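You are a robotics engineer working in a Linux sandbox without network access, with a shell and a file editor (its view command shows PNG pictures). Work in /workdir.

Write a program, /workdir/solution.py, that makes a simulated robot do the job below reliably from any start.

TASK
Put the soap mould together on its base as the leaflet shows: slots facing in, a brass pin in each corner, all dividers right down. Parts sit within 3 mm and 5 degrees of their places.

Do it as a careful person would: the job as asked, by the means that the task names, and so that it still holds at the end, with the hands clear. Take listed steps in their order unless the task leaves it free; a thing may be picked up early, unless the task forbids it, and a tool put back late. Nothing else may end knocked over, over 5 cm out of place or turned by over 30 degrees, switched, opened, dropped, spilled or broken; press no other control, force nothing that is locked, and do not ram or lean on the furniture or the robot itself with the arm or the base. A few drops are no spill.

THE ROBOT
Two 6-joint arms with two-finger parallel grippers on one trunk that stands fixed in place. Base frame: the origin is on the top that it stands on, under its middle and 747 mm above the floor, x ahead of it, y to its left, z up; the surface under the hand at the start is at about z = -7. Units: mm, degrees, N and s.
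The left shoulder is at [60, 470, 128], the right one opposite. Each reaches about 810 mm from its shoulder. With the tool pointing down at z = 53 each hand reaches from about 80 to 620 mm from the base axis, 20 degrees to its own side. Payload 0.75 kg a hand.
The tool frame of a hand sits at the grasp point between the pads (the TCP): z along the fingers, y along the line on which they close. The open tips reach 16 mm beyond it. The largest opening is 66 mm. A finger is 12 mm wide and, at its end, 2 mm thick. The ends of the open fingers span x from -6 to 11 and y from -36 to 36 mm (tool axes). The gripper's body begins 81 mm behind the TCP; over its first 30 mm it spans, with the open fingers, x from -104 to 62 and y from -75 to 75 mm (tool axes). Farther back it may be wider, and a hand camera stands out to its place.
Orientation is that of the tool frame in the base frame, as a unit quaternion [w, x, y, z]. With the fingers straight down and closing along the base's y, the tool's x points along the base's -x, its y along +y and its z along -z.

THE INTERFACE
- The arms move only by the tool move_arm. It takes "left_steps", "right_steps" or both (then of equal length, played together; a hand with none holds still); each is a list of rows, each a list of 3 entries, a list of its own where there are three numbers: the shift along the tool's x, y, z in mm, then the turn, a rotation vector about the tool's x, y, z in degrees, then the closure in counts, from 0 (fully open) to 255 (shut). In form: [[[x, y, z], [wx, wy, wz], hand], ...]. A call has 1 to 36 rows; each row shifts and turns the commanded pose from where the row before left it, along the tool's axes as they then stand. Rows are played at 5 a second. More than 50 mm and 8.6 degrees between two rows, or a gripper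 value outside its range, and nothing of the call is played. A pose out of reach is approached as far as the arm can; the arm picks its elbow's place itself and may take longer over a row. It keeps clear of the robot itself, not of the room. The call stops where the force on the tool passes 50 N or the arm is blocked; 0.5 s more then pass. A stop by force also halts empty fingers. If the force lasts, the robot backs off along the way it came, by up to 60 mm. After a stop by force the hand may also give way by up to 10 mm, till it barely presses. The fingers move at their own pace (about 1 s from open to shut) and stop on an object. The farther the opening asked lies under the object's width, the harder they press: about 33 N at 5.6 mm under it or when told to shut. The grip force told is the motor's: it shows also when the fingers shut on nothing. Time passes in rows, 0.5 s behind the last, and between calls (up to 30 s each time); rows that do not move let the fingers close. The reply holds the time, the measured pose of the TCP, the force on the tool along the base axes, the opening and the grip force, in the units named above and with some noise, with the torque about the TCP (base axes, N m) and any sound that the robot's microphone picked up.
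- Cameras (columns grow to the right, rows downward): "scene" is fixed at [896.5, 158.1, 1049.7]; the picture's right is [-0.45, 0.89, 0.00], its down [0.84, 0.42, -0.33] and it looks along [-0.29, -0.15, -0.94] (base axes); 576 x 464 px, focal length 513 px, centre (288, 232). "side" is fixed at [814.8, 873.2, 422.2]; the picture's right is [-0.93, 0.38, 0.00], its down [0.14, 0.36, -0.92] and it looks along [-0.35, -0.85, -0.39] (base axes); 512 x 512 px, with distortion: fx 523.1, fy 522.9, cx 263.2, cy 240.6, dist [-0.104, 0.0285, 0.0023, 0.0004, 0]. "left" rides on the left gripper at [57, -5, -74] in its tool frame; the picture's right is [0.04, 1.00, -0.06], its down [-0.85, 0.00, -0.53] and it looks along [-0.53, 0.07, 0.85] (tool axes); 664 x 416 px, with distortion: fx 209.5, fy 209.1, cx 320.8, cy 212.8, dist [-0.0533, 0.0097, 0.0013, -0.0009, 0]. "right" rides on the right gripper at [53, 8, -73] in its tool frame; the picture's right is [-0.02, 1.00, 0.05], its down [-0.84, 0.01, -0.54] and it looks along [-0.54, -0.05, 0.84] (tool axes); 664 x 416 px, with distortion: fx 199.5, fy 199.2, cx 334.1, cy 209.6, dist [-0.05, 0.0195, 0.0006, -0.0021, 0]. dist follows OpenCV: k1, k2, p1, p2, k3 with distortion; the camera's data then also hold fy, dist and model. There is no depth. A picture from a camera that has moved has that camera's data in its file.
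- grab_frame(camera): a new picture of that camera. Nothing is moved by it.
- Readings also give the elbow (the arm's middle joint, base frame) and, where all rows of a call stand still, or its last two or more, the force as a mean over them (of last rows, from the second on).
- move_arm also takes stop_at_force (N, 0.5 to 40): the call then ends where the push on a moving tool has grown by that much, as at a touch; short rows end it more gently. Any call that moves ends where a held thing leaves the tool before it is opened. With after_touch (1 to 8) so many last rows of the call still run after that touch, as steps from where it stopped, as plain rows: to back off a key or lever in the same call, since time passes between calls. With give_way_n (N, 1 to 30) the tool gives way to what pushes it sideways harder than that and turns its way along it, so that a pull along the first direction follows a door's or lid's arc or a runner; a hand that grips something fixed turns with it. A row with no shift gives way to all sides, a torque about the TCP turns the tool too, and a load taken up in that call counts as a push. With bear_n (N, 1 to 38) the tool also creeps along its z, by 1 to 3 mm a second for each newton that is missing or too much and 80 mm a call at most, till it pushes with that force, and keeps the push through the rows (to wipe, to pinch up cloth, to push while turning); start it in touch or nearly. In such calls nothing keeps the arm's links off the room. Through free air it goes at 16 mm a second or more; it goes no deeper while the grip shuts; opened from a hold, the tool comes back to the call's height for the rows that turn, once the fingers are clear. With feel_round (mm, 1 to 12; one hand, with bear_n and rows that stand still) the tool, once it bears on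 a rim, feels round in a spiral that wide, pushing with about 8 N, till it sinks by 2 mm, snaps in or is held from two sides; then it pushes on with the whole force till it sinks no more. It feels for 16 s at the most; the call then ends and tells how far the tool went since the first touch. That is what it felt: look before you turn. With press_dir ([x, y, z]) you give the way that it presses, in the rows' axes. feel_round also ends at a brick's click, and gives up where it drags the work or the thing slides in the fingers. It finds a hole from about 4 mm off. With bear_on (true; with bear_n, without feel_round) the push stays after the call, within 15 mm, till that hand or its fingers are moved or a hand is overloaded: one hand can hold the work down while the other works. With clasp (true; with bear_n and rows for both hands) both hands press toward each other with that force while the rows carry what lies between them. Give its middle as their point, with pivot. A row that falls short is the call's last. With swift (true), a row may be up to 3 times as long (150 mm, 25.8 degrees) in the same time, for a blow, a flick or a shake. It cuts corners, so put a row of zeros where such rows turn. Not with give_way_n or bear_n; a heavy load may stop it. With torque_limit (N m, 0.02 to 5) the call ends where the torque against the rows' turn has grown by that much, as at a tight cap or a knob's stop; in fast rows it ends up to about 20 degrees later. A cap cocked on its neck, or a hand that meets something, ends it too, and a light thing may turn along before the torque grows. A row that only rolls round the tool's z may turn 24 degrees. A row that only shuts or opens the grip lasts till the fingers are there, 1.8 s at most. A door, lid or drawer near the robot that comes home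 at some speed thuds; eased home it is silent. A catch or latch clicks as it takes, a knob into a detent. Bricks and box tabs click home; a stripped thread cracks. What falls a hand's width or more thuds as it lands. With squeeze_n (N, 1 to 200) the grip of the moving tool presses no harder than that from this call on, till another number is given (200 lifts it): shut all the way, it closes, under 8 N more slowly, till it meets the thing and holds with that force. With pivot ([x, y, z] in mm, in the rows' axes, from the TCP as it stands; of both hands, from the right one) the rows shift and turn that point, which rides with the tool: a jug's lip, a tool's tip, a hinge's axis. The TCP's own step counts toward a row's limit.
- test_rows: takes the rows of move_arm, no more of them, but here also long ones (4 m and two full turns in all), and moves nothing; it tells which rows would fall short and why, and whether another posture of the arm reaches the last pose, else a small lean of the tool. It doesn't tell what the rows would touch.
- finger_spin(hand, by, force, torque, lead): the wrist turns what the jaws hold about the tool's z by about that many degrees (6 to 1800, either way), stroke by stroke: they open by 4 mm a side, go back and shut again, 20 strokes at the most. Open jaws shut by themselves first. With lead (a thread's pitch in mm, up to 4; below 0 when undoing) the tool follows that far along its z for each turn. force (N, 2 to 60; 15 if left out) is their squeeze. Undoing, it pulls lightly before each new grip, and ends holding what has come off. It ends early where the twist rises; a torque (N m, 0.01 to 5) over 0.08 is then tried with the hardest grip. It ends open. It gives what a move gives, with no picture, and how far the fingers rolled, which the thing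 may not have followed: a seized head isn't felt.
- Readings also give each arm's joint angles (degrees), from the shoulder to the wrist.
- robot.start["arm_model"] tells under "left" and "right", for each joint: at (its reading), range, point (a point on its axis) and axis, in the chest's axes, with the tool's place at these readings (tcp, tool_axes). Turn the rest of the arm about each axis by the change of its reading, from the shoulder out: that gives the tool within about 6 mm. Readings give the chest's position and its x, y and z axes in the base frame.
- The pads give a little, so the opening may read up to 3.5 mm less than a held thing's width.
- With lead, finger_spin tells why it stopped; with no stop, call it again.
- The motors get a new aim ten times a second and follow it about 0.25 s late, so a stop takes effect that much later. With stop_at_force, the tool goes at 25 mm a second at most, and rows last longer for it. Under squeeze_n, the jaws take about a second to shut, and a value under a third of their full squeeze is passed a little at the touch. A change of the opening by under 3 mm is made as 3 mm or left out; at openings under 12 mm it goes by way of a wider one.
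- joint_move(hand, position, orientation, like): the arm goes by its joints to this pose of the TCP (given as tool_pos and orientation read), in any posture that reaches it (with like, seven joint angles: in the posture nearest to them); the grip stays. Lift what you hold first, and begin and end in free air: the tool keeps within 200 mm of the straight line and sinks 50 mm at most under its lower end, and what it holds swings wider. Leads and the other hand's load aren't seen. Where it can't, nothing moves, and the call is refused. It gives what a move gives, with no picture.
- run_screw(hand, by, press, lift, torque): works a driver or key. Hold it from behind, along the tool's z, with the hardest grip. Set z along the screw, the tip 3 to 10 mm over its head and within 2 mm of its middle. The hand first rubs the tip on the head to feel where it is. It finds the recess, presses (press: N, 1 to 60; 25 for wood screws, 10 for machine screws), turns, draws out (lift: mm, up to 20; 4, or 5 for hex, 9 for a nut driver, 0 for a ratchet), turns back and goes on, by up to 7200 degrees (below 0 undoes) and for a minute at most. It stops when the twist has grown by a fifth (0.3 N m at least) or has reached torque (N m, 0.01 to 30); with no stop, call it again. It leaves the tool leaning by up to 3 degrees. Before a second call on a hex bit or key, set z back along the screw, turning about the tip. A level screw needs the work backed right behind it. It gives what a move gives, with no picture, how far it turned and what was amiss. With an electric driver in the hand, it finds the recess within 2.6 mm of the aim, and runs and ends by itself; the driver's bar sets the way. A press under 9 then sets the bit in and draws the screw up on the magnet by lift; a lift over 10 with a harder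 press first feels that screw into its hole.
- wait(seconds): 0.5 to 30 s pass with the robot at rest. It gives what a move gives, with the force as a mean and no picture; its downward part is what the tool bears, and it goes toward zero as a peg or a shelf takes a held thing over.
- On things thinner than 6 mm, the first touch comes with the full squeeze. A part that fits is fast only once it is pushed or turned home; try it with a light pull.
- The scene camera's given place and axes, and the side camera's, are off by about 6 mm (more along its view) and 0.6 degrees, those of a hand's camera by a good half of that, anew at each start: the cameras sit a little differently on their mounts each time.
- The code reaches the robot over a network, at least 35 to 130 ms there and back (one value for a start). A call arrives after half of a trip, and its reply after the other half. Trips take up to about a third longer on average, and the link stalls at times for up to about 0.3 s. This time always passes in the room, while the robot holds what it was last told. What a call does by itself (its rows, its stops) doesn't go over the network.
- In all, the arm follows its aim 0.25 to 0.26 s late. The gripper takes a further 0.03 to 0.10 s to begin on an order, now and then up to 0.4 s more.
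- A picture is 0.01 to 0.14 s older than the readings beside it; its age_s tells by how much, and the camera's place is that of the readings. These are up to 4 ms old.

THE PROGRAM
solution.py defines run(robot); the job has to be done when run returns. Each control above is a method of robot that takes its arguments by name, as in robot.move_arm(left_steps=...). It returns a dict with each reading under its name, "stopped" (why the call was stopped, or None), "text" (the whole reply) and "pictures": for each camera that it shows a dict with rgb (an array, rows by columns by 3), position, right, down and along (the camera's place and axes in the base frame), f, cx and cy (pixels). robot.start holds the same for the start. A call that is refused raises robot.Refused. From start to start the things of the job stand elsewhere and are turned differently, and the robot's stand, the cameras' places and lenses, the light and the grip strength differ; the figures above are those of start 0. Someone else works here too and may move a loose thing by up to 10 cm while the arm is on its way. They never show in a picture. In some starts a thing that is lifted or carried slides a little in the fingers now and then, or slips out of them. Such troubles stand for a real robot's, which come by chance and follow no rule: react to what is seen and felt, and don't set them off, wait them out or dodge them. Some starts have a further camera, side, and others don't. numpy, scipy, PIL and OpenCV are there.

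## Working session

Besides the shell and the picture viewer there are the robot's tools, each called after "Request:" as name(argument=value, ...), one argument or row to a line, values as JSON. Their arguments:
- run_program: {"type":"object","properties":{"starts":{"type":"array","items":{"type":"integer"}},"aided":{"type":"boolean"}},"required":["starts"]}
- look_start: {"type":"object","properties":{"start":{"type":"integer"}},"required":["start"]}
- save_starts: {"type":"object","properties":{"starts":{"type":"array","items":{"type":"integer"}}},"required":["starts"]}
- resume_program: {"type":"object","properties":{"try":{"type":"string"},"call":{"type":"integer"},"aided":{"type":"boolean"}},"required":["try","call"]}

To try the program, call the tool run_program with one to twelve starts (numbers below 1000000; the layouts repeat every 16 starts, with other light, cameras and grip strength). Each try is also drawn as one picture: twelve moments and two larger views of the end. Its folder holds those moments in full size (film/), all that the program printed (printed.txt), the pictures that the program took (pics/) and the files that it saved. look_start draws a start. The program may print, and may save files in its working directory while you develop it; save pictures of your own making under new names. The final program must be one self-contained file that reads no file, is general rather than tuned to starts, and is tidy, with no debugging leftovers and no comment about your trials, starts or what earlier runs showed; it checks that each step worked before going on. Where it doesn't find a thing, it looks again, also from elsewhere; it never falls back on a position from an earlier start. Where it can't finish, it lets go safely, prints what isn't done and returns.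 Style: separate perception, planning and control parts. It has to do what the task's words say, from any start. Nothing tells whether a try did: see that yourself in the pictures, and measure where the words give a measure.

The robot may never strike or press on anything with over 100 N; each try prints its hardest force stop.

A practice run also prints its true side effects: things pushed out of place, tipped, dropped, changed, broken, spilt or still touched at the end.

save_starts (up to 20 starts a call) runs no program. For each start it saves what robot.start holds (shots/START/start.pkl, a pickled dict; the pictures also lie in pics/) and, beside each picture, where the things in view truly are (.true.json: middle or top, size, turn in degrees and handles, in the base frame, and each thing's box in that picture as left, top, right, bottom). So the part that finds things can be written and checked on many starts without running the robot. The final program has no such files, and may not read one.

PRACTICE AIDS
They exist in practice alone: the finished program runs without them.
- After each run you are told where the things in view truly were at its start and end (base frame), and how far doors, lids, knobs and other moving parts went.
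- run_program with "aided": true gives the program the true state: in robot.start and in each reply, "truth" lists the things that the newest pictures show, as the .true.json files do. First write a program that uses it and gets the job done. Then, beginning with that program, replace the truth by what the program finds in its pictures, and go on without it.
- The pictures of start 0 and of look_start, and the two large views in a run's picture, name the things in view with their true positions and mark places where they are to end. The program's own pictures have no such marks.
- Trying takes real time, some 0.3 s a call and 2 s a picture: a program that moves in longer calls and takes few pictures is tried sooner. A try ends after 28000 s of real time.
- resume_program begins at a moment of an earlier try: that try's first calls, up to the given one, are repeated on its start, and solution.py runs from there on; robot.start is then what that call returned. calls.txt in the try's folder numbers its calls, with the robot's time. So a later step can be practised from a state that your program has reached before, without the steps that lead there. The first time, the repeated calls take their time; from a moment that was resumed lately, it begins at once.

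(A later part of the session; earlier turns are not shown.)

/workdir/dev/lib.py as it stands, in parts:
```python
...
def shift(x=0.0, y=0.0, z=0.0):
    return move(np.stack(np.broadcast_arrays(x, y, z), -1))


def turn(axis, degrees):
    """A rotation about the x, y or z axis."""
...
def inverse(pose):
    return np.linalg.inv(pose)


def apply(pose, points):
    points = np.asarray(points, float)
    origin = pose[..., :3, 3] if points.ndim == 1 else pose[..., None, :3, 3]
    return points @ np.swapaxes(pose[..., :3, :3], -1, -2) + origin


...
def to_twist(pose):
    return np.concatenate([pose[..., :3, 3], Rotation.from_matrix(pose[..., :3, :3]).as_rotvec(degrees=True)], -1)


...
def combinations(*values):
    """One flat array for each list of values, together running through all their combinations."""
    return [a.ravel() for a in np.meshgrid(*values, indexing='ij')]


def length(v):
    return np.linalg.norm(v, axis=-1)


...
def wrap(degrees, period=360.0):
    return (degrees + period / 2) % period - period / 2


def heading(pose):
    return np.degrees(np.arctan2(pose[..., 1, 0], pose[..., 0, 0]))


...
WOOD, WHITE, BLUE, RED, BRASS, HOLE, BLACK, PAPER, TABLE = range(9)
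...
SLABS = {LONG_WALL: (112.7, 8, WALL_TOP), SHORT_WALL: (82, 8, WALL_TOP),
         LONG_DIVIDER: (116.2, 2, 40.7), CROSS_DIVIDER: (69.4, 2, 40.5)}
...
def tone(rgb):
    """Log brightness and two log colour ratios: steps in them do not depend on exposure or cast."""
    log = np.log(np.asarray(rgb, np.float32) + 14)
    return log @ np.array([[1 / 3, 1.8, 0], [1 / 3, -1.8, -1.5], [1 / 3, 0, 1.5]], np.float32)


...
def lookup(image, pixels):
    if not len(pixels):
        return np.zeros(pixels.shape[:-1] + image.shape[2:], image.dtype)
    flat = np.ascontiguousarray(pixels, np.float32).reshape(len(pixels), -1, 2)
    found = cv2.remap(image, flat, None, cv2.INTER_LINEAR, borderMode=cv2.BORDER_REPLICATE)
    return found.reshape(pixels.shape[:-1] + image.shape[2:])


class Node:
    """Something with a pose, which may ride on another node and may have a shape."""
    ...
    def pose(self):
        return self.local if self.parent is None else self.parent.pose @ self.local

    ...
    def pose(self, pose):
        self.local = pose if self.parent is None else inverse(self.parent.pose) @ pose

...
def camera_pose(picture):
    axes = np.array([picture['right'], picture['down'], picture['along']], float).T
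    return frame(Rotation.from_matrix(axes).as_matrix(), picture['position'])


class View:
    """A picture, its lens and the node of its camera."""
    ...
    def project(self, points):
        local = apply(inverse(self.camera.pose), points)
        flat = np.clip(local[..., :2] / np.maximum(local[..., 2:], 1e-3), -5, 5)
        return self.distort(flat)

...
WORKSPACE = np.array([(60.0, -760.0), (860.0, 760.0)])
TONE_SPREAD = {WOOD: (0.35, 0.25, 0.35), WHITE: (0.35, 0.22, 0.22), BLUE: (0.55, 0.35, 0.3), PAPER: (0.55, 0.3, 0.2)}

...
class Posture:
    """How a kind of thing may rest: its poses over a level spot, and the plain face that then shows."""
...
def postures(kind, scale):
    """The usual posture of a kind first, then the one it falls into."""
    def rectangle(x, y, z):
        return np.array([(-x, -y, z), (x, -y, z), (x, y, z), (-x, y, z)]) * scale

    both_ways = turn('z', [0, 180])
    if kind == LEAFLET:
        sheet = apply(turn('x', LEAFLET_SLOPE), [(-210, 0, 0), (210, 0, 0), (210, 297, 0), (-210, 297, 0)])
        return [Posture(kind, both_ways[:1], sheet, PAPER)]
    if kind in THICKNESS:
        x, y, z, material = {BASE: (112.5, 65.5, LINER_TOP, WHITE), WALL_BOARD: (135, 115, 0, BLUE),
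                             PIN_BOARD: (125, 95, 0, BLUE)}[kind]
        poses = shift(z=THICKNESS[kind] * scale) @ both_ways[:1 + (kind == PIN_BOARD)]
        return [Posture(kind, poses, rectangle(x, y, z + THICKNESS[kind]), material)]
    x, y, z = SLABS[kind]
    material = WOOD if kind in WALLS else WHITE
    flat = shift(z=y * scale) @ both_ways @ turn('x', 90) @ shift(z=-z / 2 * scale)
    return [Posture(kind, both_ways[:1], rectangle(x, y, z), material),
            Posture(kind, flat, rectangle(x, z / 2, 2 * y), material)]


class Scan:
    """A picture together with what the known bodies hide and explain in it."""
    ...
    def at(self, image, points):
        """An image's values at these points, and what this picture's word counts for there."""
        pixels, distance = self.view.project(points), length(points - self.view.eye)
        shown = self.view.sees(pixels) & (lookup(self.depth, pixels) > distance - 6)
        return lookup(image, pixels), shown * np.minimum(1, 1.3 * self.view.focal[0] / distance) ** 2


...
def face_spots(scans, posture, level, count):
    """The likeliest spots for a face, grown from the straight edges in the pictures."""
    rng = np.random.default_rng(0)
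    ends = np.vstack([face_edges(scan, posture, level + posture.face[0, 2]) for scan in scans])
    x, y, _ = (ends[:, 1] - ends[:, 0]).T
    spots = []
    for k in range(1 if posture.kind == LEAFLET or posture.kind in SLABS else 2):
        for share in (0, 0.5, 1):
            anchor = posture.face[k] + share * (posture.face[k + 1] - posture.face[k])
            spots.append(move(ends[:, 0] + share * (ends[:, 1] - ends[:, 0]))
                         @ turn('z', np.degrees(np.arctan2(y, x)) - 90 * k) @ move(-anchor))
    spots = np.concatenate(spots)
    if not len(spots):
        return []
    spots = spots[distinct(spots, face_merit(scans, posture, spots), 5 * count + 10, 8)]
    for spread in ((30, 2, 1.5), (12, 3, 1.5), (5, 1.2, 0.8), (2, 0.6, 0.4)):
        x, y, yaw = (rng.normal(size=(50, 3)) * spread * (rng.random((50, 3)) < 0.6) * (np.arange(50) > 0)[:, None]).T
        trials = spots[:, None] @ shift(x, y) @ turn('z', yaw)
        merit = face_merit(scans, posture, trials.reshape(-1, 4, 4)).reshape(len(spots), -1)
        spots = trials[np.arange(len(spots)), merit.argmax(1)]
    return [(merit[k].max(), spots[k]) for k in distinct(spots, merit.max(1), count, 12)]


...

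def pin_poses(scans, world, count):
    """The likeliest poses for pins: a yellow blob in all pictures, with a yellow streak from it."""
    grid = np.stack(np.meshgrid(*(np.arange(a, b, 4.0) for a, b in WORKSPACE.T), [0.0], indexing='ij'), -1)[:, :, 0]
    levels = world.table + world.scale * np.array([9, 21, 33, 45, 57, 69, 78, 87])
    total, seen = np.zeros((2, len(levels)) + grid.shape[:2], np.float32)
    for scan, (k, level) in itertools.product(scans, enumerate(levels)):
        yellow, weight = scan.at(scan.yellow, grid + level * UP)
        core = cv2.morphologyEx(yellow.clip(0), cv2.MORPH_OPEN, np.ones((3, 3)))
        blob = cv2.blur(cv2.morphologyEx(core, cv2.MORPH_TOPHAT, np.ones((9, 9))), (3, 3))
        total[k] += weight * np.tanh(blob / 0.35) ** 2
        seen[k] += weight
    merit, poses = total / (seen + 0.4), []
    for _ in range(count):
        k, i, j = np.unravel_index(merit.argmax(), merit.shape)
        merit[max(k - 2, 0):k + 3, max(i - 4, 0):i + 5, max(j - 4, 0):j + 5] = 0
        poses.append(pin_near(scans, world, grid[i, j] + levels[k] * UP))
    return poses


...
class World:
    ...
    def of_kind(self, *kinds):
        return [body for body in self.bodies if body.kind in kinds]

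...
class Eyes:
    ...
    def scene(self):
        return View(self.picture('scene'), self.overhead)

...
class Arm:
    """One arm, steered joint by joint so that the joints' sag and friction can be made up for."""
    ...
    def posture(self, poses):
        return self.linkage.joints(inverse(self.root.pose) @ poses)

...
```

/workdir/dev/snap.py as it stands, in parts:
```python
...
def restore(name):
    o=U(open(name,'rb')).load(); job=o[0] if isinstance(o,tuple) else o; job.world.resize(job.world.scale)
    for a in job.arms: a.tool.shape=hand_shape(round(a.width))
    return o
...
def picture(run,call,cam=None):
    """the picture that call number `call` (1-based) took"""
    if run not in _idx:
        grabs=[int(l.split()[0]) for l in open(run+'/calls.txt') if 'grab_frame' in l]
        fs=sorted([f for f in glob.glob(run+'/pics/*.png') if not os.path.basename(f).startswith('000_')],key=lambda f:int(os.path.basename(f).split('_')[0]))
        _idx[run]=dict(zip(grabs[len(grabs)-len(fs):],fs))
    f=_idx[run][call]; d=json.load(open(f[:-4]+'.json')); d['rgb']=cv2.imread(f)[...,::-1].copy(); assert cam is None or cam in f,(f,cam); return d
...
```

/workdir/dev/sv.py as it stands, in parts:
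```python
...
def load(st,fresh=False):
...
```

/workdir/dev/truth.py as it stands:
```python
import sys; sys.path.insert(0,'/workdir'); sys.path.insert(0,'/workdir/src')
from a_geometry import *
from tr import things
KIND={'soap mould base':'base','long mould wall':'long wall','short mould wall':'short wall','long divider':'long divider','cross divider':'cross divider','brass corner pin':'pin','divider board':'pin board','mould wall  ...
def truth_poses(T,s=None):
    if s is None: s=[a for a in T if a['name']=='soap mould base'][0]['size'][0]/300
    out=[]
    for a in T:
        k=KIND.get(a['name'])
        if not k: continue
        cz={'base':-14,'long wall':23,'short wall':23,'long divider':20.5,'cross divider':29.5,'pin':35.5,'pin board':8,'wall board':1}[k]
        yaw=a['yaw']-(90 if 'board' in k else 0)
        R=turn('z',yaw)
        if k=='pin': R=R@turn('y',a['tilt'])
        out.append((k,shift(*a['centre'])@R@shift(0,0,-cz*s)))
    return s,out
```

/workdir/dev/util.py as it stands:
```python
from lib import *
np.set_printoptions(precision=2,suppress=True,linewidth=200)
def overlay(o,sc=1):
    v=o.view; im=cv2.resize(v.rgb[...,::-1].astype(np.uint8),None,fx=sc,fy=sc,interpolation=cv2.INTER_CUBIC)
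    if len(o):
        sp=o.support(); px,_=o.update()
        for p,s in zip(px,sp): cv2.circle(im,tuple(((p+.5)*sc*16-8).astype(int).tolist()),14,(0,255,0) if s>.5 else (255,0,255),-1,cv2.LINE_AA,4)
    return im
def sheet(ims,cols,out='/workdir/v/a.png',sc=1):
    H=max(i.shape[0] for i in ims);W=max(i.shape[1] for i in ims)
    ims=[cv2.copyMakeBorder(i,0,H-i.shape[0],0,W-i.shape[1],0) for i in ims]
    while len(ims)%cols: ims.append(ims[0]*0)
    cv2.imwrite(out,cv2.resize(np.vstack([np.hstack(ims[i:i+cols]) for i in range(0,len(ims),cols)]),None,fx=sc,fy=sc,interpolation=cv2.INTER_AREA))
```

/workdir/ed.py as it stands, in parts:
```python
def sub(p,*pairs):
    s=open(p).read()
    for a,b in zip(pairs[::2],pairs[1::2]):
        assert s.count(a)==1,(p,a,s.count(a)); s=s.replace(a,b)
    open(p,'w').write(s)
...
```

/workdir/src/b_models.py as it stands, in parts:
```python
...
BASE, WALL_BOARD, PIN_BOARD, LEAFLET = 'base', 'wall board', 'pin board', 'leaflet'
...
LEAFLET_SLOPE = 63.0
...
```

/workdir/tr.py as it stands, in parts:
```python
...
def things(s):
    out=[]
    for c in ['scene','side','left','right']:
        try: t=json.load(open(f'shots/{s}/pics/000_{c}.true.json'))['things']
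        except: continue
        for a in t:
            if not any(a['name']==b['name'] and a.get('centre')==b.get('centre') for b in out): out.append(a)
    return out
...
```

View /workdir/v/a.png

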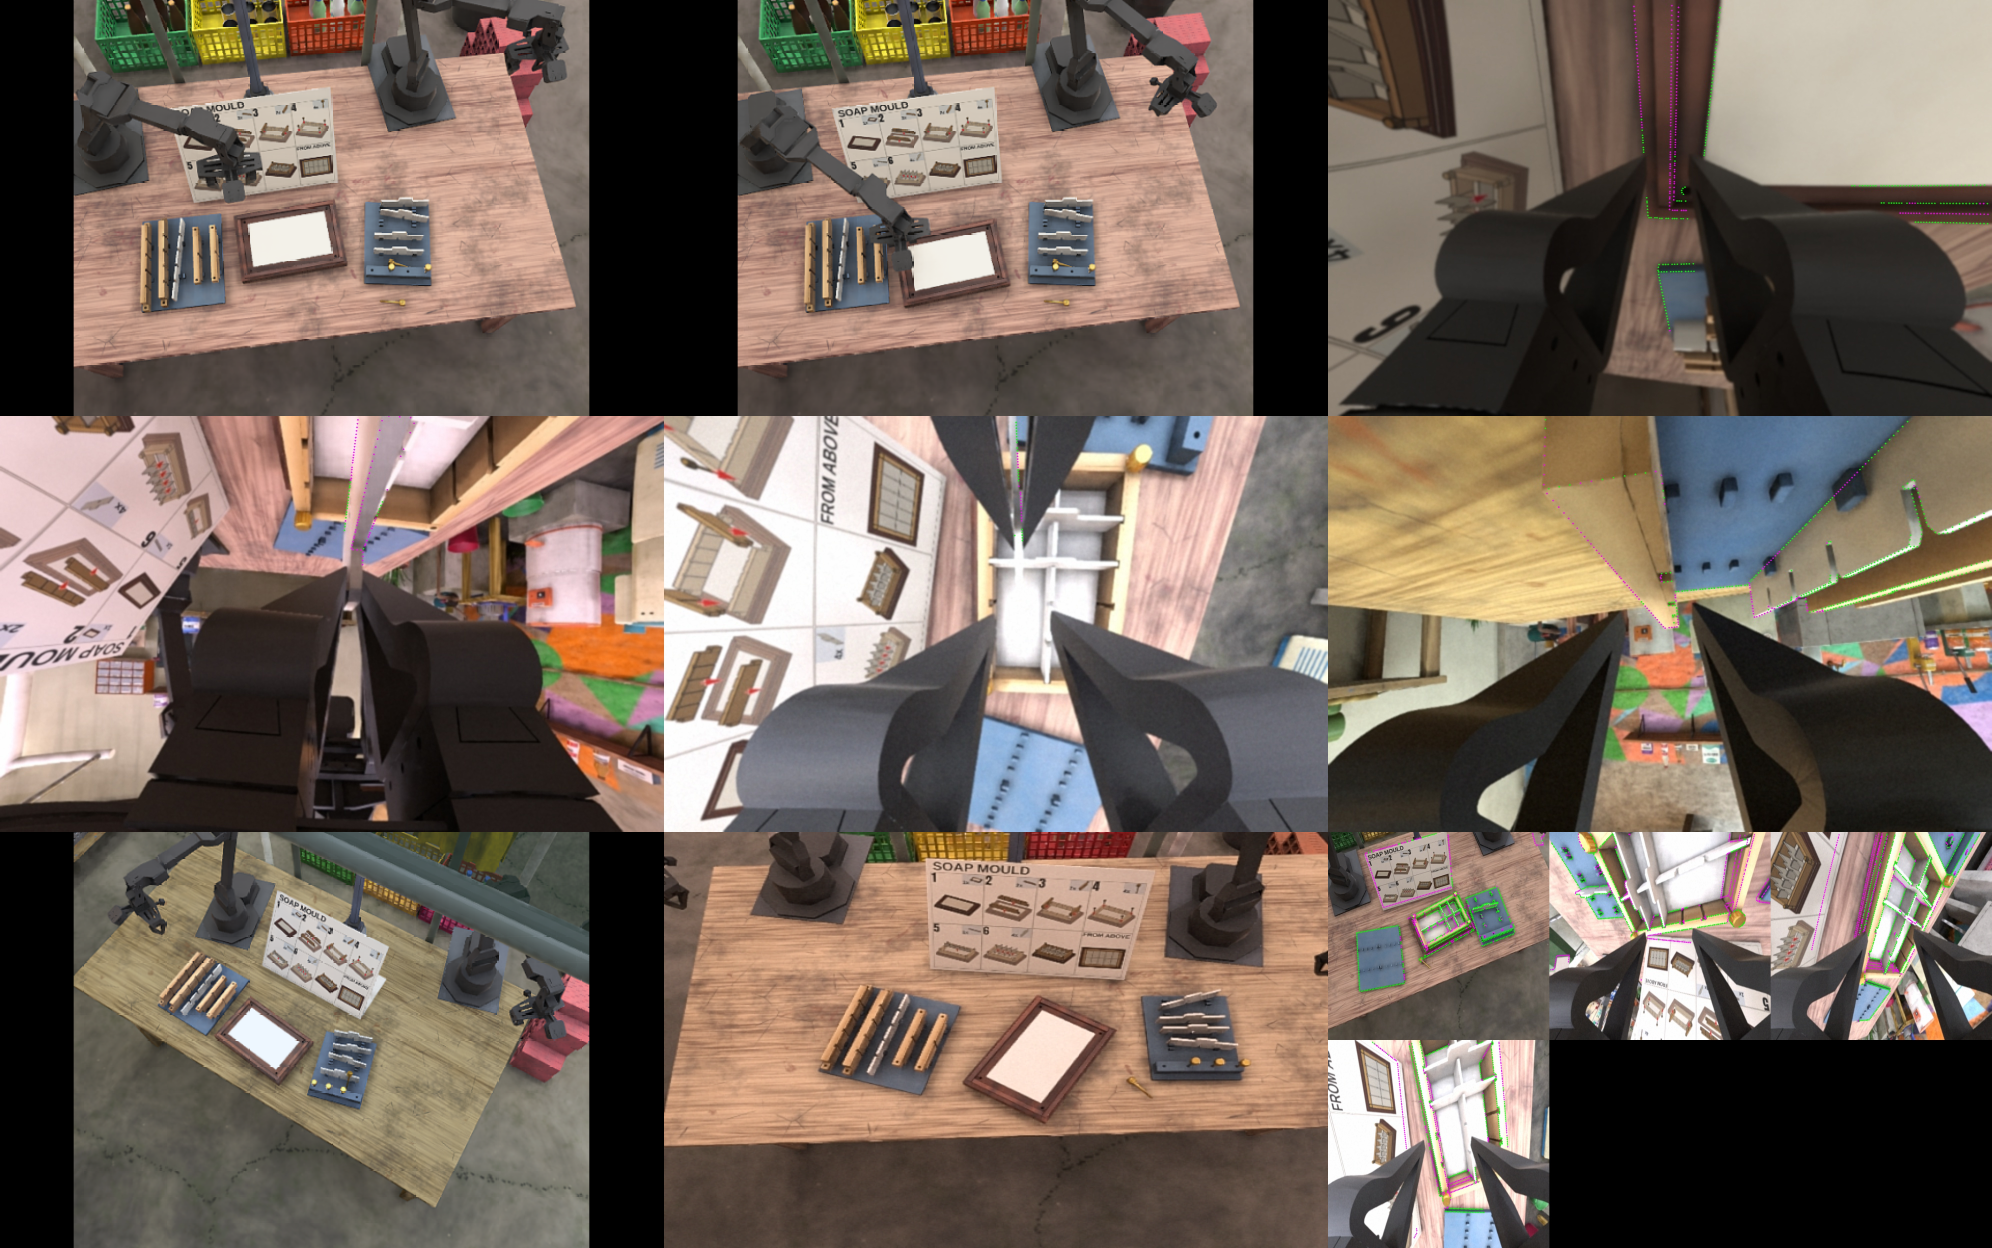

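```bash
cd /workdir/dev && export OMP_NUM_THREADS=1 OPENBLAS_NUM_THREADS=1 && cat t_leaf.py sv.py snap.py | cut -c1-260; python - <<'E'
from snap import *
import glob,json
ims=[]
for st in (16,17,19,20,21,23):
    f=sorted(glob.glob(f'../runs/016_start{st}/job*.pkl'),key=lambda p:int(p.split('job')[-1][:-4]))[0]
    job=restore(f); job=job[0] if isinstance(job,tuple) else job
    p=sorted(glob.glob(f'../runs/016_start{st}/pics/*scene.png'))
    v=View(picture(p[1] if len(p)>1 and '000_' in p[0] else p[0]),job.eyes.overhead)
    L=job.world.of_kind(LEAFLET)[0]
    g=np.stack(np.meshgrid(np.arange(-230,230.),np.arange(320,-20,-1.),[0.]),-1)[:,:,0]
    ims.append(lookup(v.rgb,v.project(apply(L.pose@turn('x',LEAFLET_SLOPE),g)))[...,::-1])
    print(st,L.pose[:3,3].round(),heading(L.pose).round())
ims=ims[:3]+[np.mean(ims,0)]
cv2.imwrite('../v/a.png',np.hstack(ims))
E
```

```text
from util import *
import lib,pickle,sys
from truth import truth_poses,things
for st in range(0,56):
    try: d=pickle.load(open(f'shots/{st}/start.pkl','rb'))
    except: continue
    T=things(st); p=d['pictures']['scene']; v=View(p,Node('c',camera_pose(p))); s,B=truth_poses(T); tab=[P for k,P in B if k=='base'][0][2,3]-34*s
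    L=[a for a in T if 'leaflet' in a['name']]
    if not L: continue
    P=shift(*L[0]['centre'][:2],tab)@turn('z',L[0]['yaw'])@shift(0,-86,0)@turn('x',63)
    pts=np.array([(x,y,0) for x in np.linspace(-195,195,14) for y in (12,20)]+[(x,y,0) for x in (-198,198) for y in np.linspace(20,200,8)])
    print(st,L[0]['centre'][:2],L[0]['yaw'],np.median(lookup(v.tone,v.project(apply(P,pts))),0)-tone(PALETTE[PAPER,0]),end=' | ' if st%2==0 else '\n')
from util import *
import lib,pickle,time,sys,os,types
from truth import truth_poses,things
STARTS=[16,17,18,20,21,22,23,25,26,28,30]
def load(st,fresh=False):
    D=pickle.load(open(f'/workdir/runs/014_start{st}/survey.pkl','rb')); robot=types.SimpleNamespace(start=D['start'])
    arms=[Arm(robot,s) for s in('left','right')]; w=World(); p=D['scene']; fv=[View(p,Node('c',camera_pose(p)))]; hv=[]
    for side,p,q,wd,_ in D['hand']:
        a=arms[side=='right']; a.reading,a.width=q,wd; hv.append(HandView(p,a))
    f=f'/workdir/v/cal{st}.pkl'
    if fresh or not os.path.exists(f):
        w.resize(rough_scale(fv,w.table))
        for k in THICKNESS: find(k,1,fv,w)
        c=Calibration(w,arms,fv,hv); ok=c.run(); s,B=truth_poses(things(st)); print(st,ok,c.values[:12],c.values[-2:],round(100*s,2),(w.base.pose-[P for k,P in B if k=='base'][0])[:3,3])
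        pickle.dump((w.table,w.scale,[(b.kind,b.pose) for b in w.bodies],[(a.offsets,a.mount) for a in arms],fv[0].camera.pose),open(f,'wb')); w=World()
    w.table,s,bs,cal,fv[0].camera.pose=pickle.load(open(f,'rb')); w.resize(s)
    for k,P in bs: w.add(k,P)
    for a,c in zip(arms,cal): a.calibrate(*c); a.reading=a.linkage.joints(parked(a))-a.offsets; a.width=66; a.calibrate(*c)
    for v in hv: v.place()
    return w,arms,fv,hv
if __name__=='__main__':
    for st in map(int,sys.argv[1:]): load(st,True)
# load snapshots offline: from snap import *; job,arms,anchors,subject,a,k,calls=restore(path)
import sys,pickle,glob,json,os; sys.path.insert(0,'/workdir/dev')
import lib; from lib import *
np.set_printoptions(precision=1,suppress=True,linewidth=250,floatmode='fixed')
sys._classes=vars(lib)
class U(pickle.Unpickler):
    def persistent_load(s,i): return None
def restore(name):
    o=U(open(name,'rb')).load(); job=o[0] if isinstance(o,tuple) else o; job.world.resize(job.world.scale)
    for a in job.arms: a.tool.shape=hand_shape(round(a.width))
    return o
_idx={}
def picture(run,call,cam=None):
    """the picture that call number `call` (1-based) took"""
    if run not in _idx:
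        grabs=[int(l.split()[0]) for l in open(run+'/calls.txt') if 'grab_frame' in l]
        fs=sorted([f for f in glob.glob(run+'/pics/*.png') if not os.path.basename(f).startswith('000_')],key=lambda f:int(os.path.basename(f).split('_')[0]))
        _idx[run]=dict(zip(grabs[len(grabs)-len(fs):],fs))
    f=_idx[run][call]; d=json.load(open(f[:-4]+'.json')); d['rgb']=cv2.imread(f)[...,::-1].copy(); assert cam is None or cam in f,(f,cam); return d
def replay(run,n):
    job,arms,anchors,subject,a,k,calls=o=restore(f'{run}/s{n:03d}.pkl'); q=iter(range(calls+1,calls+9))
    job.eyes.picture=lambda cam:picture(run,next(q),cam)
    return o
def draw(o,sc=2):
    v=o.view; im=cv2.resize(v.rgb[...,::-1].astype(np.uint8),None,fx=sc,fy=sc,interpolation=cv2.INTER_CUBIC)
    if len(o):
        sp=o.support(); px,_=o.update()
        for p,s in zip(px,sp): cv2.circle(im,tuple(((p+.5)*sc*16-8).astype(int).tolist()),16,(0,255,0) if s>.5 else (255,0,255),-1,cv2.LINE_AA,4)
    return im
def around(im,c,r,sc): 
    im=cv2.copyMakeBorder(im,r*sc,r*sc,r*sc,r*sc,0); x,y=np.clip((np.asarray(c)*sc).astype(int),0,np.array(im.shape[1::-1])-2*r*sc); return im[y:y+2*r*sc,x:x+2*r*sc].copy()
def sheet(ims,cols,out='/workdir/v/a.png'):
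    ims=list(ims)
    while len(ims)%cols: ims.append(ims[0]*0)
    cv2.imwrite(out,np.vstack([np.hstack(ims[i:i+cols]) for i in range(0,len(ims),cols)]))
def looks(pattern,runs='016'):
    """(run, n) of the looks that follow log lines matching the pattern"""
    import re
    for run in sorted(glob.glob(f'/workdir/runs/{runs}_start*')):
        on=False
        for l in open(run+'/log.txt'):
            m=re.search(r' o(\d\d\d) ev',l)
            if m and on: yield run,int(m[1])
            elif not m and '. aim' not in l: on=bool(re.search(pattern,l))Traceback (most recent call last):
  File "<stdin>", line 8, in <module>
TypeError: picture() missing 1 required positional argument: 'call'
```

View /workdir/v/a.png

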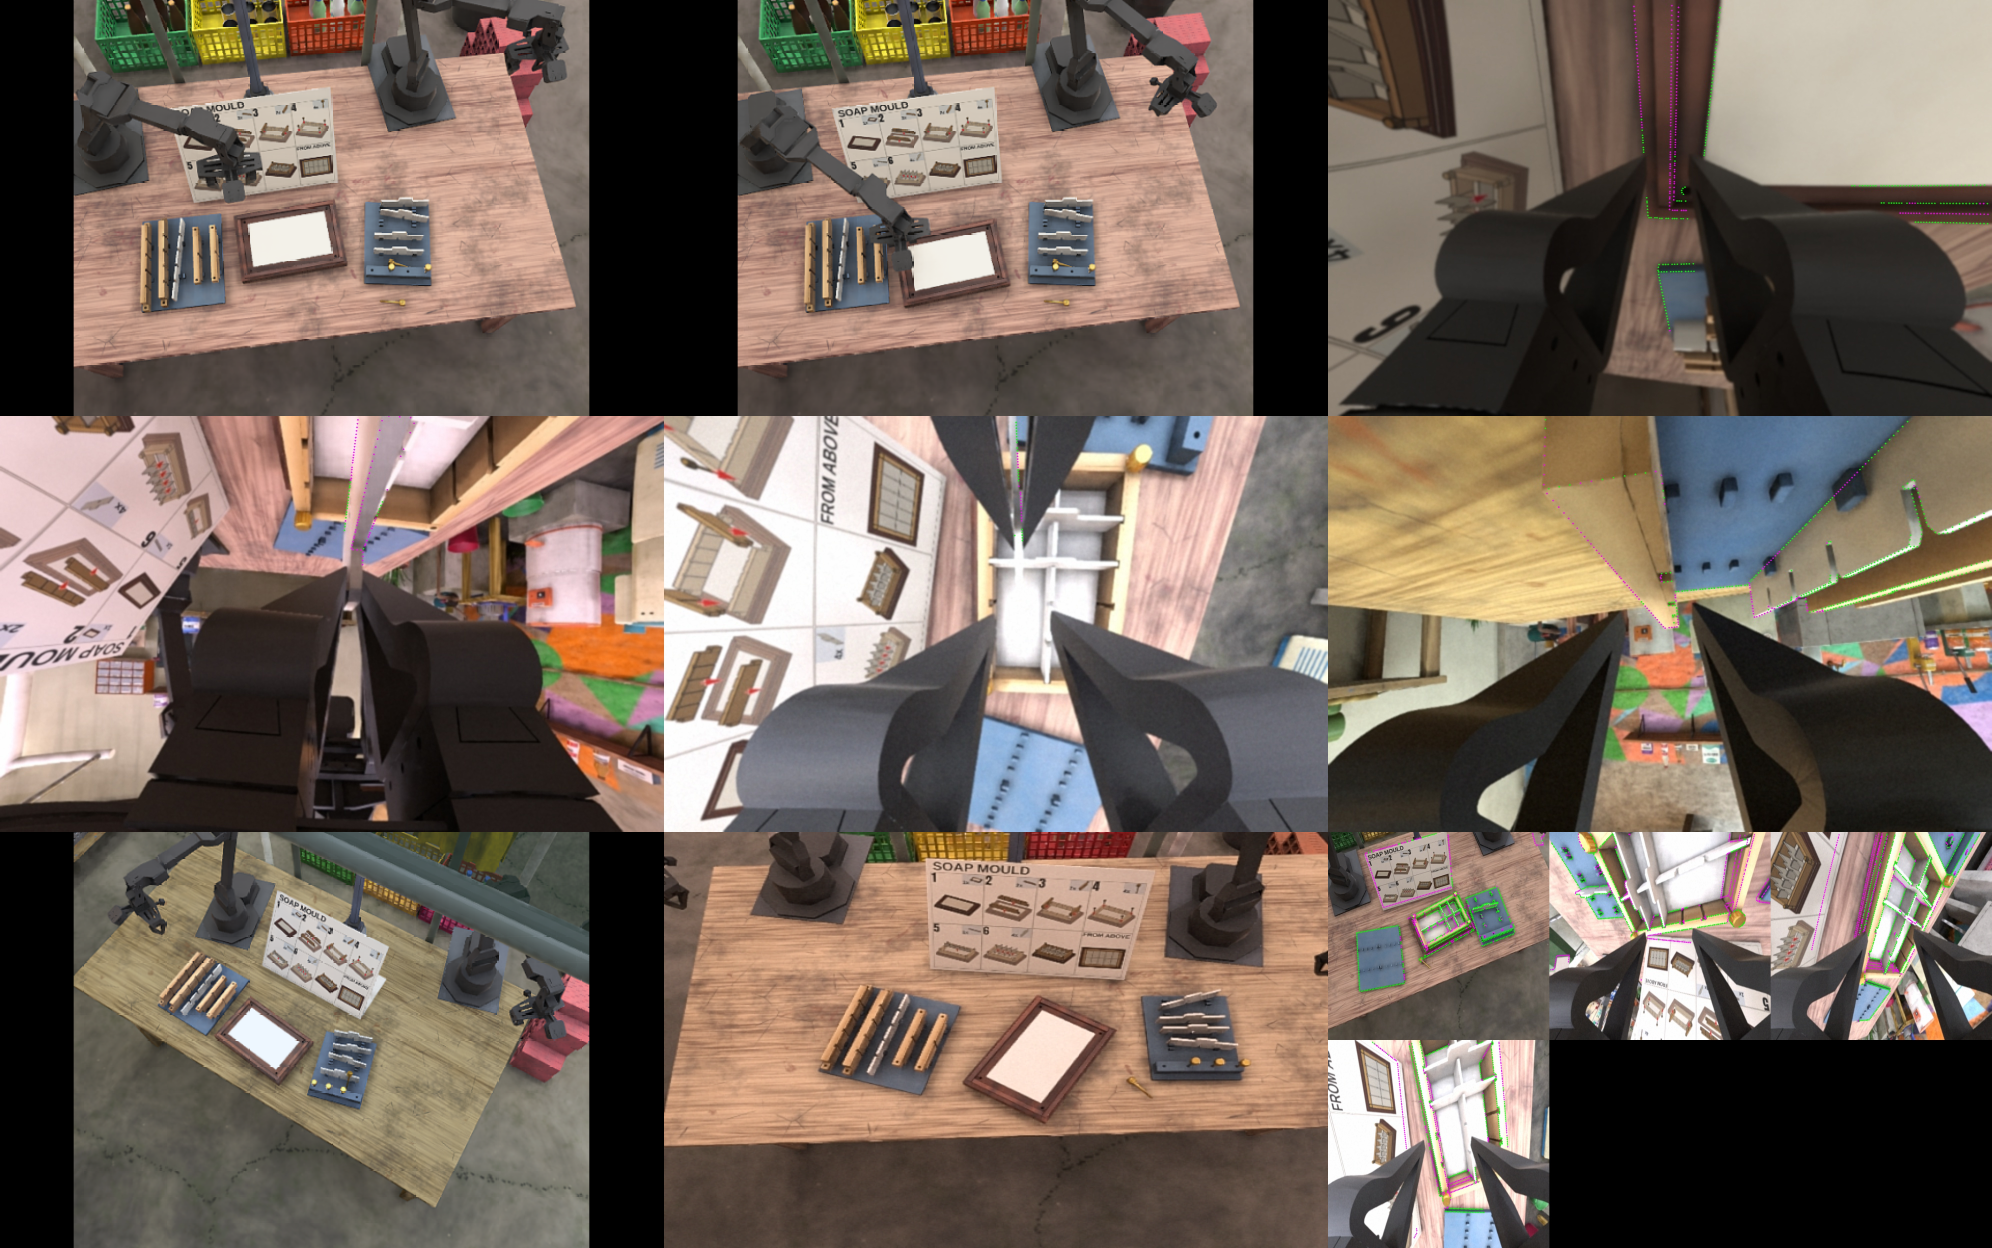

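```bash
cd /workdir/dev && export OMP_NUM_THREADS=1 OPENBLAS_NUM_THREADS=1 && cat >> snap.py <<'E'
def pic(f): d=json.load(open(f[:-4]+'.json')); d['rgb']=cv2.imread(f)[...,::-1].copy(); return d
def jobs(run): return sorted(glob.glob(f'{run}/job*.pkl'),key=lambda p:int(p.split('job')[-1][:-4]))
def scenes(run): return sorted([f for f in glob.glob(run+'/pics/*scene.png') if '/000_' not in f],key=lambda f:int(os.path.basename(f).split('_')[0]))
E
python - <<'E' && echo ok
from snap import *
ims=[]
for st in (16,17,19,20,21,23):
    run=f'../runs/016_start{st}'; job=restore(jobs(run)[0])
    v=View(pic(scenes(run)[0]),job.eyes.overhead)
    L=job.world.of_kind(LEAFLET)[0]
    g=np.stack(np.meshgrid(np.arange(-230,230.),np.arange(320,-20,-1.),[0.]),-1)[:,:,0]
    ims.append(lookup(v.rgb,v.project(apply(L.pose@turn('x',LEAFLET_SLOPE),g)))[...,::-1])
    print(st,L.pose[:3,3].round(),heading(L.pose).round())
ims=ims[:2]+[np.mean(ims,0)]
cv2.imwrite('../v/b.png',np.hstack(ims))
E
```

```text
16 [292.0  -5.0  -5.0] 104.0
17 [311.0 -32.0  -6.0] 80.0
19 [ 266.0 -104.0   -6.0] 94.0
20 [247.0 -93.0  -3.0] 85.0
21 [261.0  -6.0  -3.0] 88.0
23 [298.0  51.0  -8.0] 106.0
ok[ WARN:0@0.749] global loadsave.cpp:1063 imwrite_ Unsupported depth image for selected encoder is fallbacked to CV_8U.
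```

View /workdir/v/b.png

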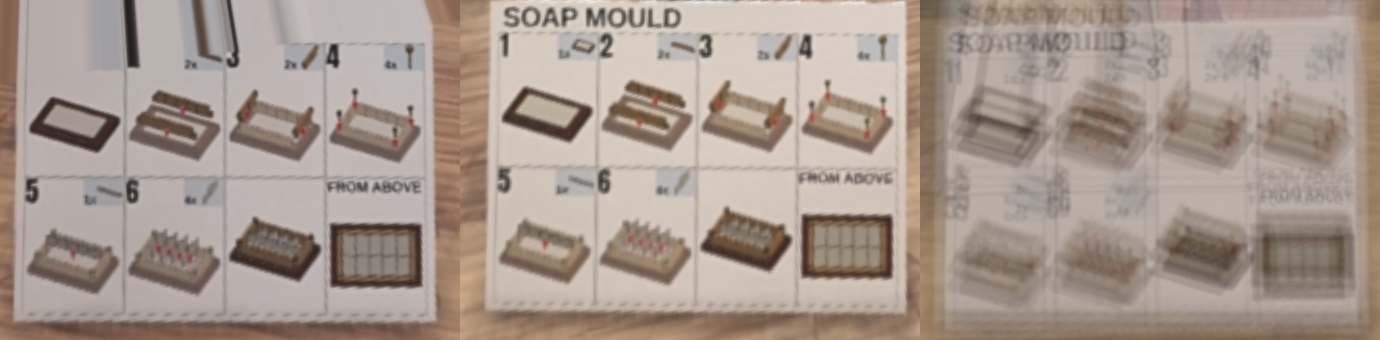

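```bash
cd /workdir && export OMP_NUM_THREADS=1 OPENBLAS_NUM_THREADS=1 && grep -n "^def \|^class \|^[A-Z_, ]* = " src/a_geometry.py | tr '\n' ';' | cut -c1-1200; echo; cat src/d_calibration.py | sed -n 6,118p; python - <<'E'
from ed import *
sub('src/e_finding.py','''    if kind == LEAFLET:
        sheet = apply(turn('x', LEAFLET_SLOPE), [(-210, 0, 0), (210, 0, 0), (210, 297, 0), (-210, 297, 0)])
        return [Posture(kind, both_ways[:1], sheet, PAPER)]
''','',", PAPER: (0.55, 0.3, 0.2)}","}","1 if posture.kind == LEAFLET or posture.kind in SLABS else 2","1 if posture.kind in SLABS else 2",
'''def pin_poses(scans''','''def leaflet_pose(scans, table):
    """The likeliest pose for the leaflet and its merit, going by the two rows of four dark drawings on it."""
    rng = np.random.default_rng(0)
    x, y = combinations(np.arange(-200, 201, 25), np.arange(15, 250, 22.5))
    blank = np.clip(np.hypot(wrap(x + 50, 100) / 42, wrap(y - 60, 135) / 30), 0.8, 1.2)
    probes = apply(turn('x', LEAFLET_SLOPE), np.c_[x, y, 0 * x])
    x, y, yaw = combinations(np.arange(100, 500, 16), np.arange(-550, 550, 20), np.arange(30, 150, 8))
    poses = shift(x, y, table) @ turn('z', yaw)
    for spread in (8, 4, 2, 0):
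        merit = np.zeros(len(poses))
        for scan in scans:
            light, weight = scan.at(cv2.GaussianBlur(scan.view.tone[..., 0], (0, 0), 2), apply(poses, probes))
            shown = (weight > 0) + 1e-6
            a, b = (shown * (v - np.sum(v * shown, 1, keepdims=True) / shown.sum(1, keepdims=True))
                    for v in (light, blank))
            merit = np.maximum(merit, np.sum(a * b, 1) / (length(a) + 0.1) / length(blank - blank.mean()))
        best = poses[np.argsort(-merit)[:40]]
        x, y, yaw = rng.normal(size=(3, 2000)) * spread
        poses = np.repeat(best, 50, 0) @ shift(x, y) @ turn('z', yaw / 3)
    return merit.max(), best[0]


def pin_poses(scans''')
E
python build.py dev/z_trace.py; cat > dev/t_leaf.py <<'E'
from util import *
import lib,pickle,sys,time
from truth import truth_poses,things
for st in range(0,56):
    try: d=pickle.load(open(f'/workdir/shots/{st}/start.pkl','rb'))
    except: continue
    T=things(st); p=d['pictures']['scene']; v=View(p,Node('c',camera_pose(p))); s,B=truth_poses(T)
    L=[a for a in T if 'leaflet' in a['name']]
    if not L: continue
    import types
    arms=[Arm(types.SimpleNamespace(start=d),s) for s in('left','right')]
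    P=shift(*L[0]['centre'][:2],-6)@turn('z',L[0]['yaw'])@shift(0,-86,0); t=time.time()
    m,Q=lib.leaflet_pose([Scan(v,[a.tool for a in arms])],-6); e=to_twist(inverse(P)@Q)
    print(f'{st}:{m:.2f} {e[0]:.0f},{e[1]:.0f},{e[5]:.0f}',end=' | ',flush=True)
print(time.time()-t)
E
cd dev && python t_leaf.py
```

```text
22:UP = np.array([0.0, 0.0, 1.0]);25:def unit(v):;30:def frame(rotation, origin=(0, 0, 0)):;37:def move(vector):;41:def shift(x=0.0, y=0.0, z=0.0):;45:def turn(axis, degrees):;54:def inverse(pose):;58:def apply(pose, points):;64:def from_twist(twist):;69:def to_twist(pose):;73:def between(start, end, shares):;78:def combinations(*values):;83:def length(v):;87:def angle_between(a, b):;91:def wrap(degrees, period=360.0):;95:def heading(pose):;99:def align(a, b):;104:WOOD, WHITE, BLUE, RED, BRASS, HOLE, BLACK, PAPER, TABLE = range(9);107:class Solid:;131:def prism(outline, axis, low, high, material):;138:def box(x, y, z, material):;142:def cone(x, y, z, radii, material, sides=16):;148:class Shape:;

JOINT_SPREAD = np.array([1.2, 1.2, 1.2, 2.5, 1.5, 2.5])
MOUNT_SPREAD = np.array([2.5, 2.5, 3.5, 0.25, 0.25, 0.25])
FIXED_CAMERA_SPREAD = np.array([5.0, 5.0, 9.0, 0.5, 0.5, 0.5])


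def whitening(covariance, floor):
    return np.linalg.cholesky(np.linalg.inv(covariance + np.diag(np.repeat(floor, 3) ** 2))).T


def mount_from_fingers(arm, views):
    """Where the hand's camera sits, going by the fingertips in its pictures, and how sure that is."""
    camera = Node('camera', arm.given_mount)
    freedom = Freedom(camera, MOUNT_SPREAD)
    bare = [copy.copy(view) for view in views]
    for view in bare:
        view.camera, view.blind = camera, np.zeros_like(view.blind)
    hands = [Node('fingers', np.eye(4), fingertip_shape(view.width)) for view in bare]
    for widths in ((8, 6, 4), (3, 2, 1.5, 1)):
        outlines = [Outline(view, [hand], spacing=3) for view, hand in zip(bare, hands)]
        for outline in outlines:
            outline.restrict(outline.points[:, 2] > -25)
        covariance = refine(outlines, [freedom], widths)
    return freedom.twist, whitening(covariance, (0.4, 0.1))


def sightings(view, world, doubt):
    """The poses of the base and the boards as one camera sees them, each with its weight."""
    bodies = world.bodies
    camera = Freedom(view.camera, np.repeat(doubt, 3))
    search([Outline(view, bodies)], camera, reach=min(36, 10 + 10 * doubt[1]))
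    refine([Outline(view, bodies)], [camera], (3, 2, 1.5))
    outline = Outline(view, bodies, spacing=3)
    shown = [body for body in world.stands if outline.of(body).sum() > 50]
    freedoms = [Freedom(body, np.repeat((8, 3), 3), body.pose) for body in shown]
    found = []
    if shown:
        covariance = refine([outline], freedoms)
        support = outline.support()
        for k, (body, freedom) in enumerate(zip(shown, freedoms)):
            if support[outline.of(body)].mean() > 0.4:
                block = covariance[6 * k:6 * k + 6, 6 * k:6 * k + 6]
                found.append((view, body, inverse(view.camera.pose) @ body.pose, whitening(4 * block, (0.4, 0.1))))
            freedom.set(np.zeros(6))
    return found


class Calibration:
    """The joints' offsets, the cameras' true places, the table's height and the size of the parts."""

    def __init__(self, world, arms, fixed_views, hand_views):
        self.world, self.arms, self.fixed_views, self.hand_views = world, arms, fixed_views, hand_views
        self.given = np.array([arm.given_mount for arm in arms] + [view.camera.pose for view in fixed_views])
        priors = [mount_from_fingers(arm, [view for view in hand_views if view.arm is arm]) for arm in arms]
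        priors += [(np.zeros(6), np.diag(1 / FIXED_CAMERA_SPREAD))] * len(fixed_views)
        self.expected, self.trust = (np.array(a) for a in zip(*priors))
        places = [(*body.pose[:2, 3], heading(body.pose)) for body in world.stands]
        self.values = np.r_[np.zeros(12), self.expected.ravel(), np.ravel(places), world.table, 100 * world.scale]

    def unpack(self, values):
        offsets, cameras, places, (table, percent) = np.split(values, [12, 12 + self.expected.size, -2])
        x, y, yaw = places.reshape(-1, 3).T
        tops = table + np.array([THICKNESS[body.kind] for body in self.world.stands]) * percent / 100
        return offsets.reshape(2, 6), cameras.reshape(-1, 6), shift(x, y, tops) @ turn('z', yaw), table, percent / 100

    def adopt(self):
        offsets, twists, poses, self.world.table, scale = self.unpack(self.values)
        cameras = self.given @ from_twist(twists)
        self.world.resize(scale)
        for body, pose in zip(self.world.stands, poses):
            body.pose = pose
        for arm, offset, mount in zip(self.arms, offsets, cameras):
            arm.calibrate(offset, mount)
        for view, pose in zip(self.fixed_views, cameras[2:]):
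            view.camera.pose = pose
        for view in self.hand_views:
            view.place()

    def solve(self, found):
        """Fits all values to the sightings; gives each sighting's misfit."""
        views, bodies, seen, weights = zip(*found)
        seen, weights = np.array(seen), np.array(weights)
        body_of = [self.world.stands.index(body) for body in bodies]
        camera_of = np.array([(self.arms + self.fixed_views).index(getattr(view, 'arm', view)) for view in views])
        readings = np.array([getattr(view, 'reading', np.zeros(6)) for view in views])

        def residuals(values):
            offsets, twists, poses, _, scale = self.unpack(values)
            cameras = (self.given @ from_twist(twists))[camera_of]
            for k, arm in enumerate(self.arms):
                mine = camera_of == k
                cameras[mine] = arm.linkage.tool(readings[mine] + offsets[k]) @ cameras[mine]
            measured = cameras @ frame(seen[:, :3, :3], seen[:, :3, 3] * scale / self.world.scale)
            misfit = np.einsum('nij,nj->ni', weights, to_twist(inverse(measured) @ poses[body_of]))
            size = (misfit ** 2).sum(1, keepdims=True) / 16 + 1e-9
            return np.vstack([misfit * np.sqrt(np.log1p(size) / size), offsets / JOINT_SPREAD,
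                              np.einsum('nij,nj->ni', self.trust, twists - self.expected)]).ravel()

        result = least_squares(residuals, self.values, x_scale='jac', ftol=1e-4, max_nfev=40)
        self.values = result.x
        return length(result.fun.reshape(-1, 6)[:len(found)])

    def run(self):
        """Calibrates; tells whether enough pictures of each hand agree with the outcome."""
        self.adopt()
        for doubt in ((10, 3), (4, 1), (1.5, 0.4)):
            found = [s for view in self.fixed_views for s in sightings(view, self.world, (2, 0.2))]
            found += [s for view in self.hand_views for s in sightings(view, self.world, doubt)]
            if not found:
                return False
            misfit = self.solve(found)
            self.adopt()
        agreeing = {sighting[0] for sighting, size in zip(found, misfit) if size < 5}
        return all(sum(view.arm is arm and view in agreeing for view in self.hand_views) >= 5 for arm in self.arms)Traceback (most recent call last):
  File "/workdir/dev/t_leaf.py", line 7, in <module>
    T=things(st); p=d['pictures']['scene']; v=View(p,Node('c',camera_pose(p))); s,B=truth_poses(T)
                                                                                    ~~~~~~~~~~~^^^
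  File "/workdir/dev/truth.py", line 6, in truth_poses
    if s is None: s=[a for a in T if a['name']=='soap mould base'][0]['size'][0]/300
                    ~~~~~~~~~~~~~~~~~~~~~~~~~~~~~~~~~~~~~~~~~~~~~~^^^
IndexError: list index out of range
```

```bash
cd /workdir && export OMP_NUM_THREADS=1 OPENBLAS_NUM_THREADS=1 && sed -i 's/; s,B=truth_poses(T)//' dev/t_leaf.py && python dev/t_leaf.py
```

```text
0:0.58 2,-10,1 | 1:0.48 10,-7,3 | 2:0.53 94,-24,-3 | 4:0.42 -3,-10,-1 | 5:0.49 0,-21,-0 | 7:0.54 -12,-10,-1 | 8:0.74 2,-17,0 | 9:0.43 99,-14,-0 | 10:0.68 -11,-10,-1 | 11:0.56 112,-9,-2 | 12:0.36 -12,-3,2 | 13:0.64 8,-17,-1 | 15:0.57 -6,-23,2 | 16:0.63 9,-5,-1 | 17:0.62 -5,-15,-0 | 18:0.68 -8,-6,-1 | 19:0.55 -6,-3,-0 | 20:0.39 7,-6,2 | 21:0.62 -2,-5,1 | 22:0.36 196,1,4 | 23:0.63 -0,-14,-0 | 24:0.72 -10,-13,0 | 25:0.49 88,-1,-2 | 26:0.71 -13,-3,1 | 27:0.57 -2,8,-0 | 29:0.44 -6,-14,3 | 30:0.56 -103,-17,2 | 31:0.72 -7,11,-1 | 32:0.54 7,-11,-0 | 33:0.61 -10,-10,1 | 34:0.63 -7,-4,1 | 35:0.58 5,-11,0 | 36:0.41 115,8,2 | 37:0.54 101,16,-1 | 38:0.46 3,-7,2 | 39:0.72 3,-15,-0 | 41:0.55 8,5,-1 | 42:0.73 -6,9,0 | 43:0.51 6,-1,-2 | 44:0.73 -7,-22,-0 | 45:0.57 115,-4,-0 | 47:0.62 -17,-8,0 | 48:0.66 -4,-10,0 | 49:0.46 -1,1,-2 | 50:0.56 -0,-1,-2 | 51:0.46 -8,-8,0 | 52:0.45 -11,-26,0 | 53:0.63 9,-13,-0 | 54:0.48 117,-10,2 | 55:0.59 2,8,-0 | 1.0882668495178223
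```

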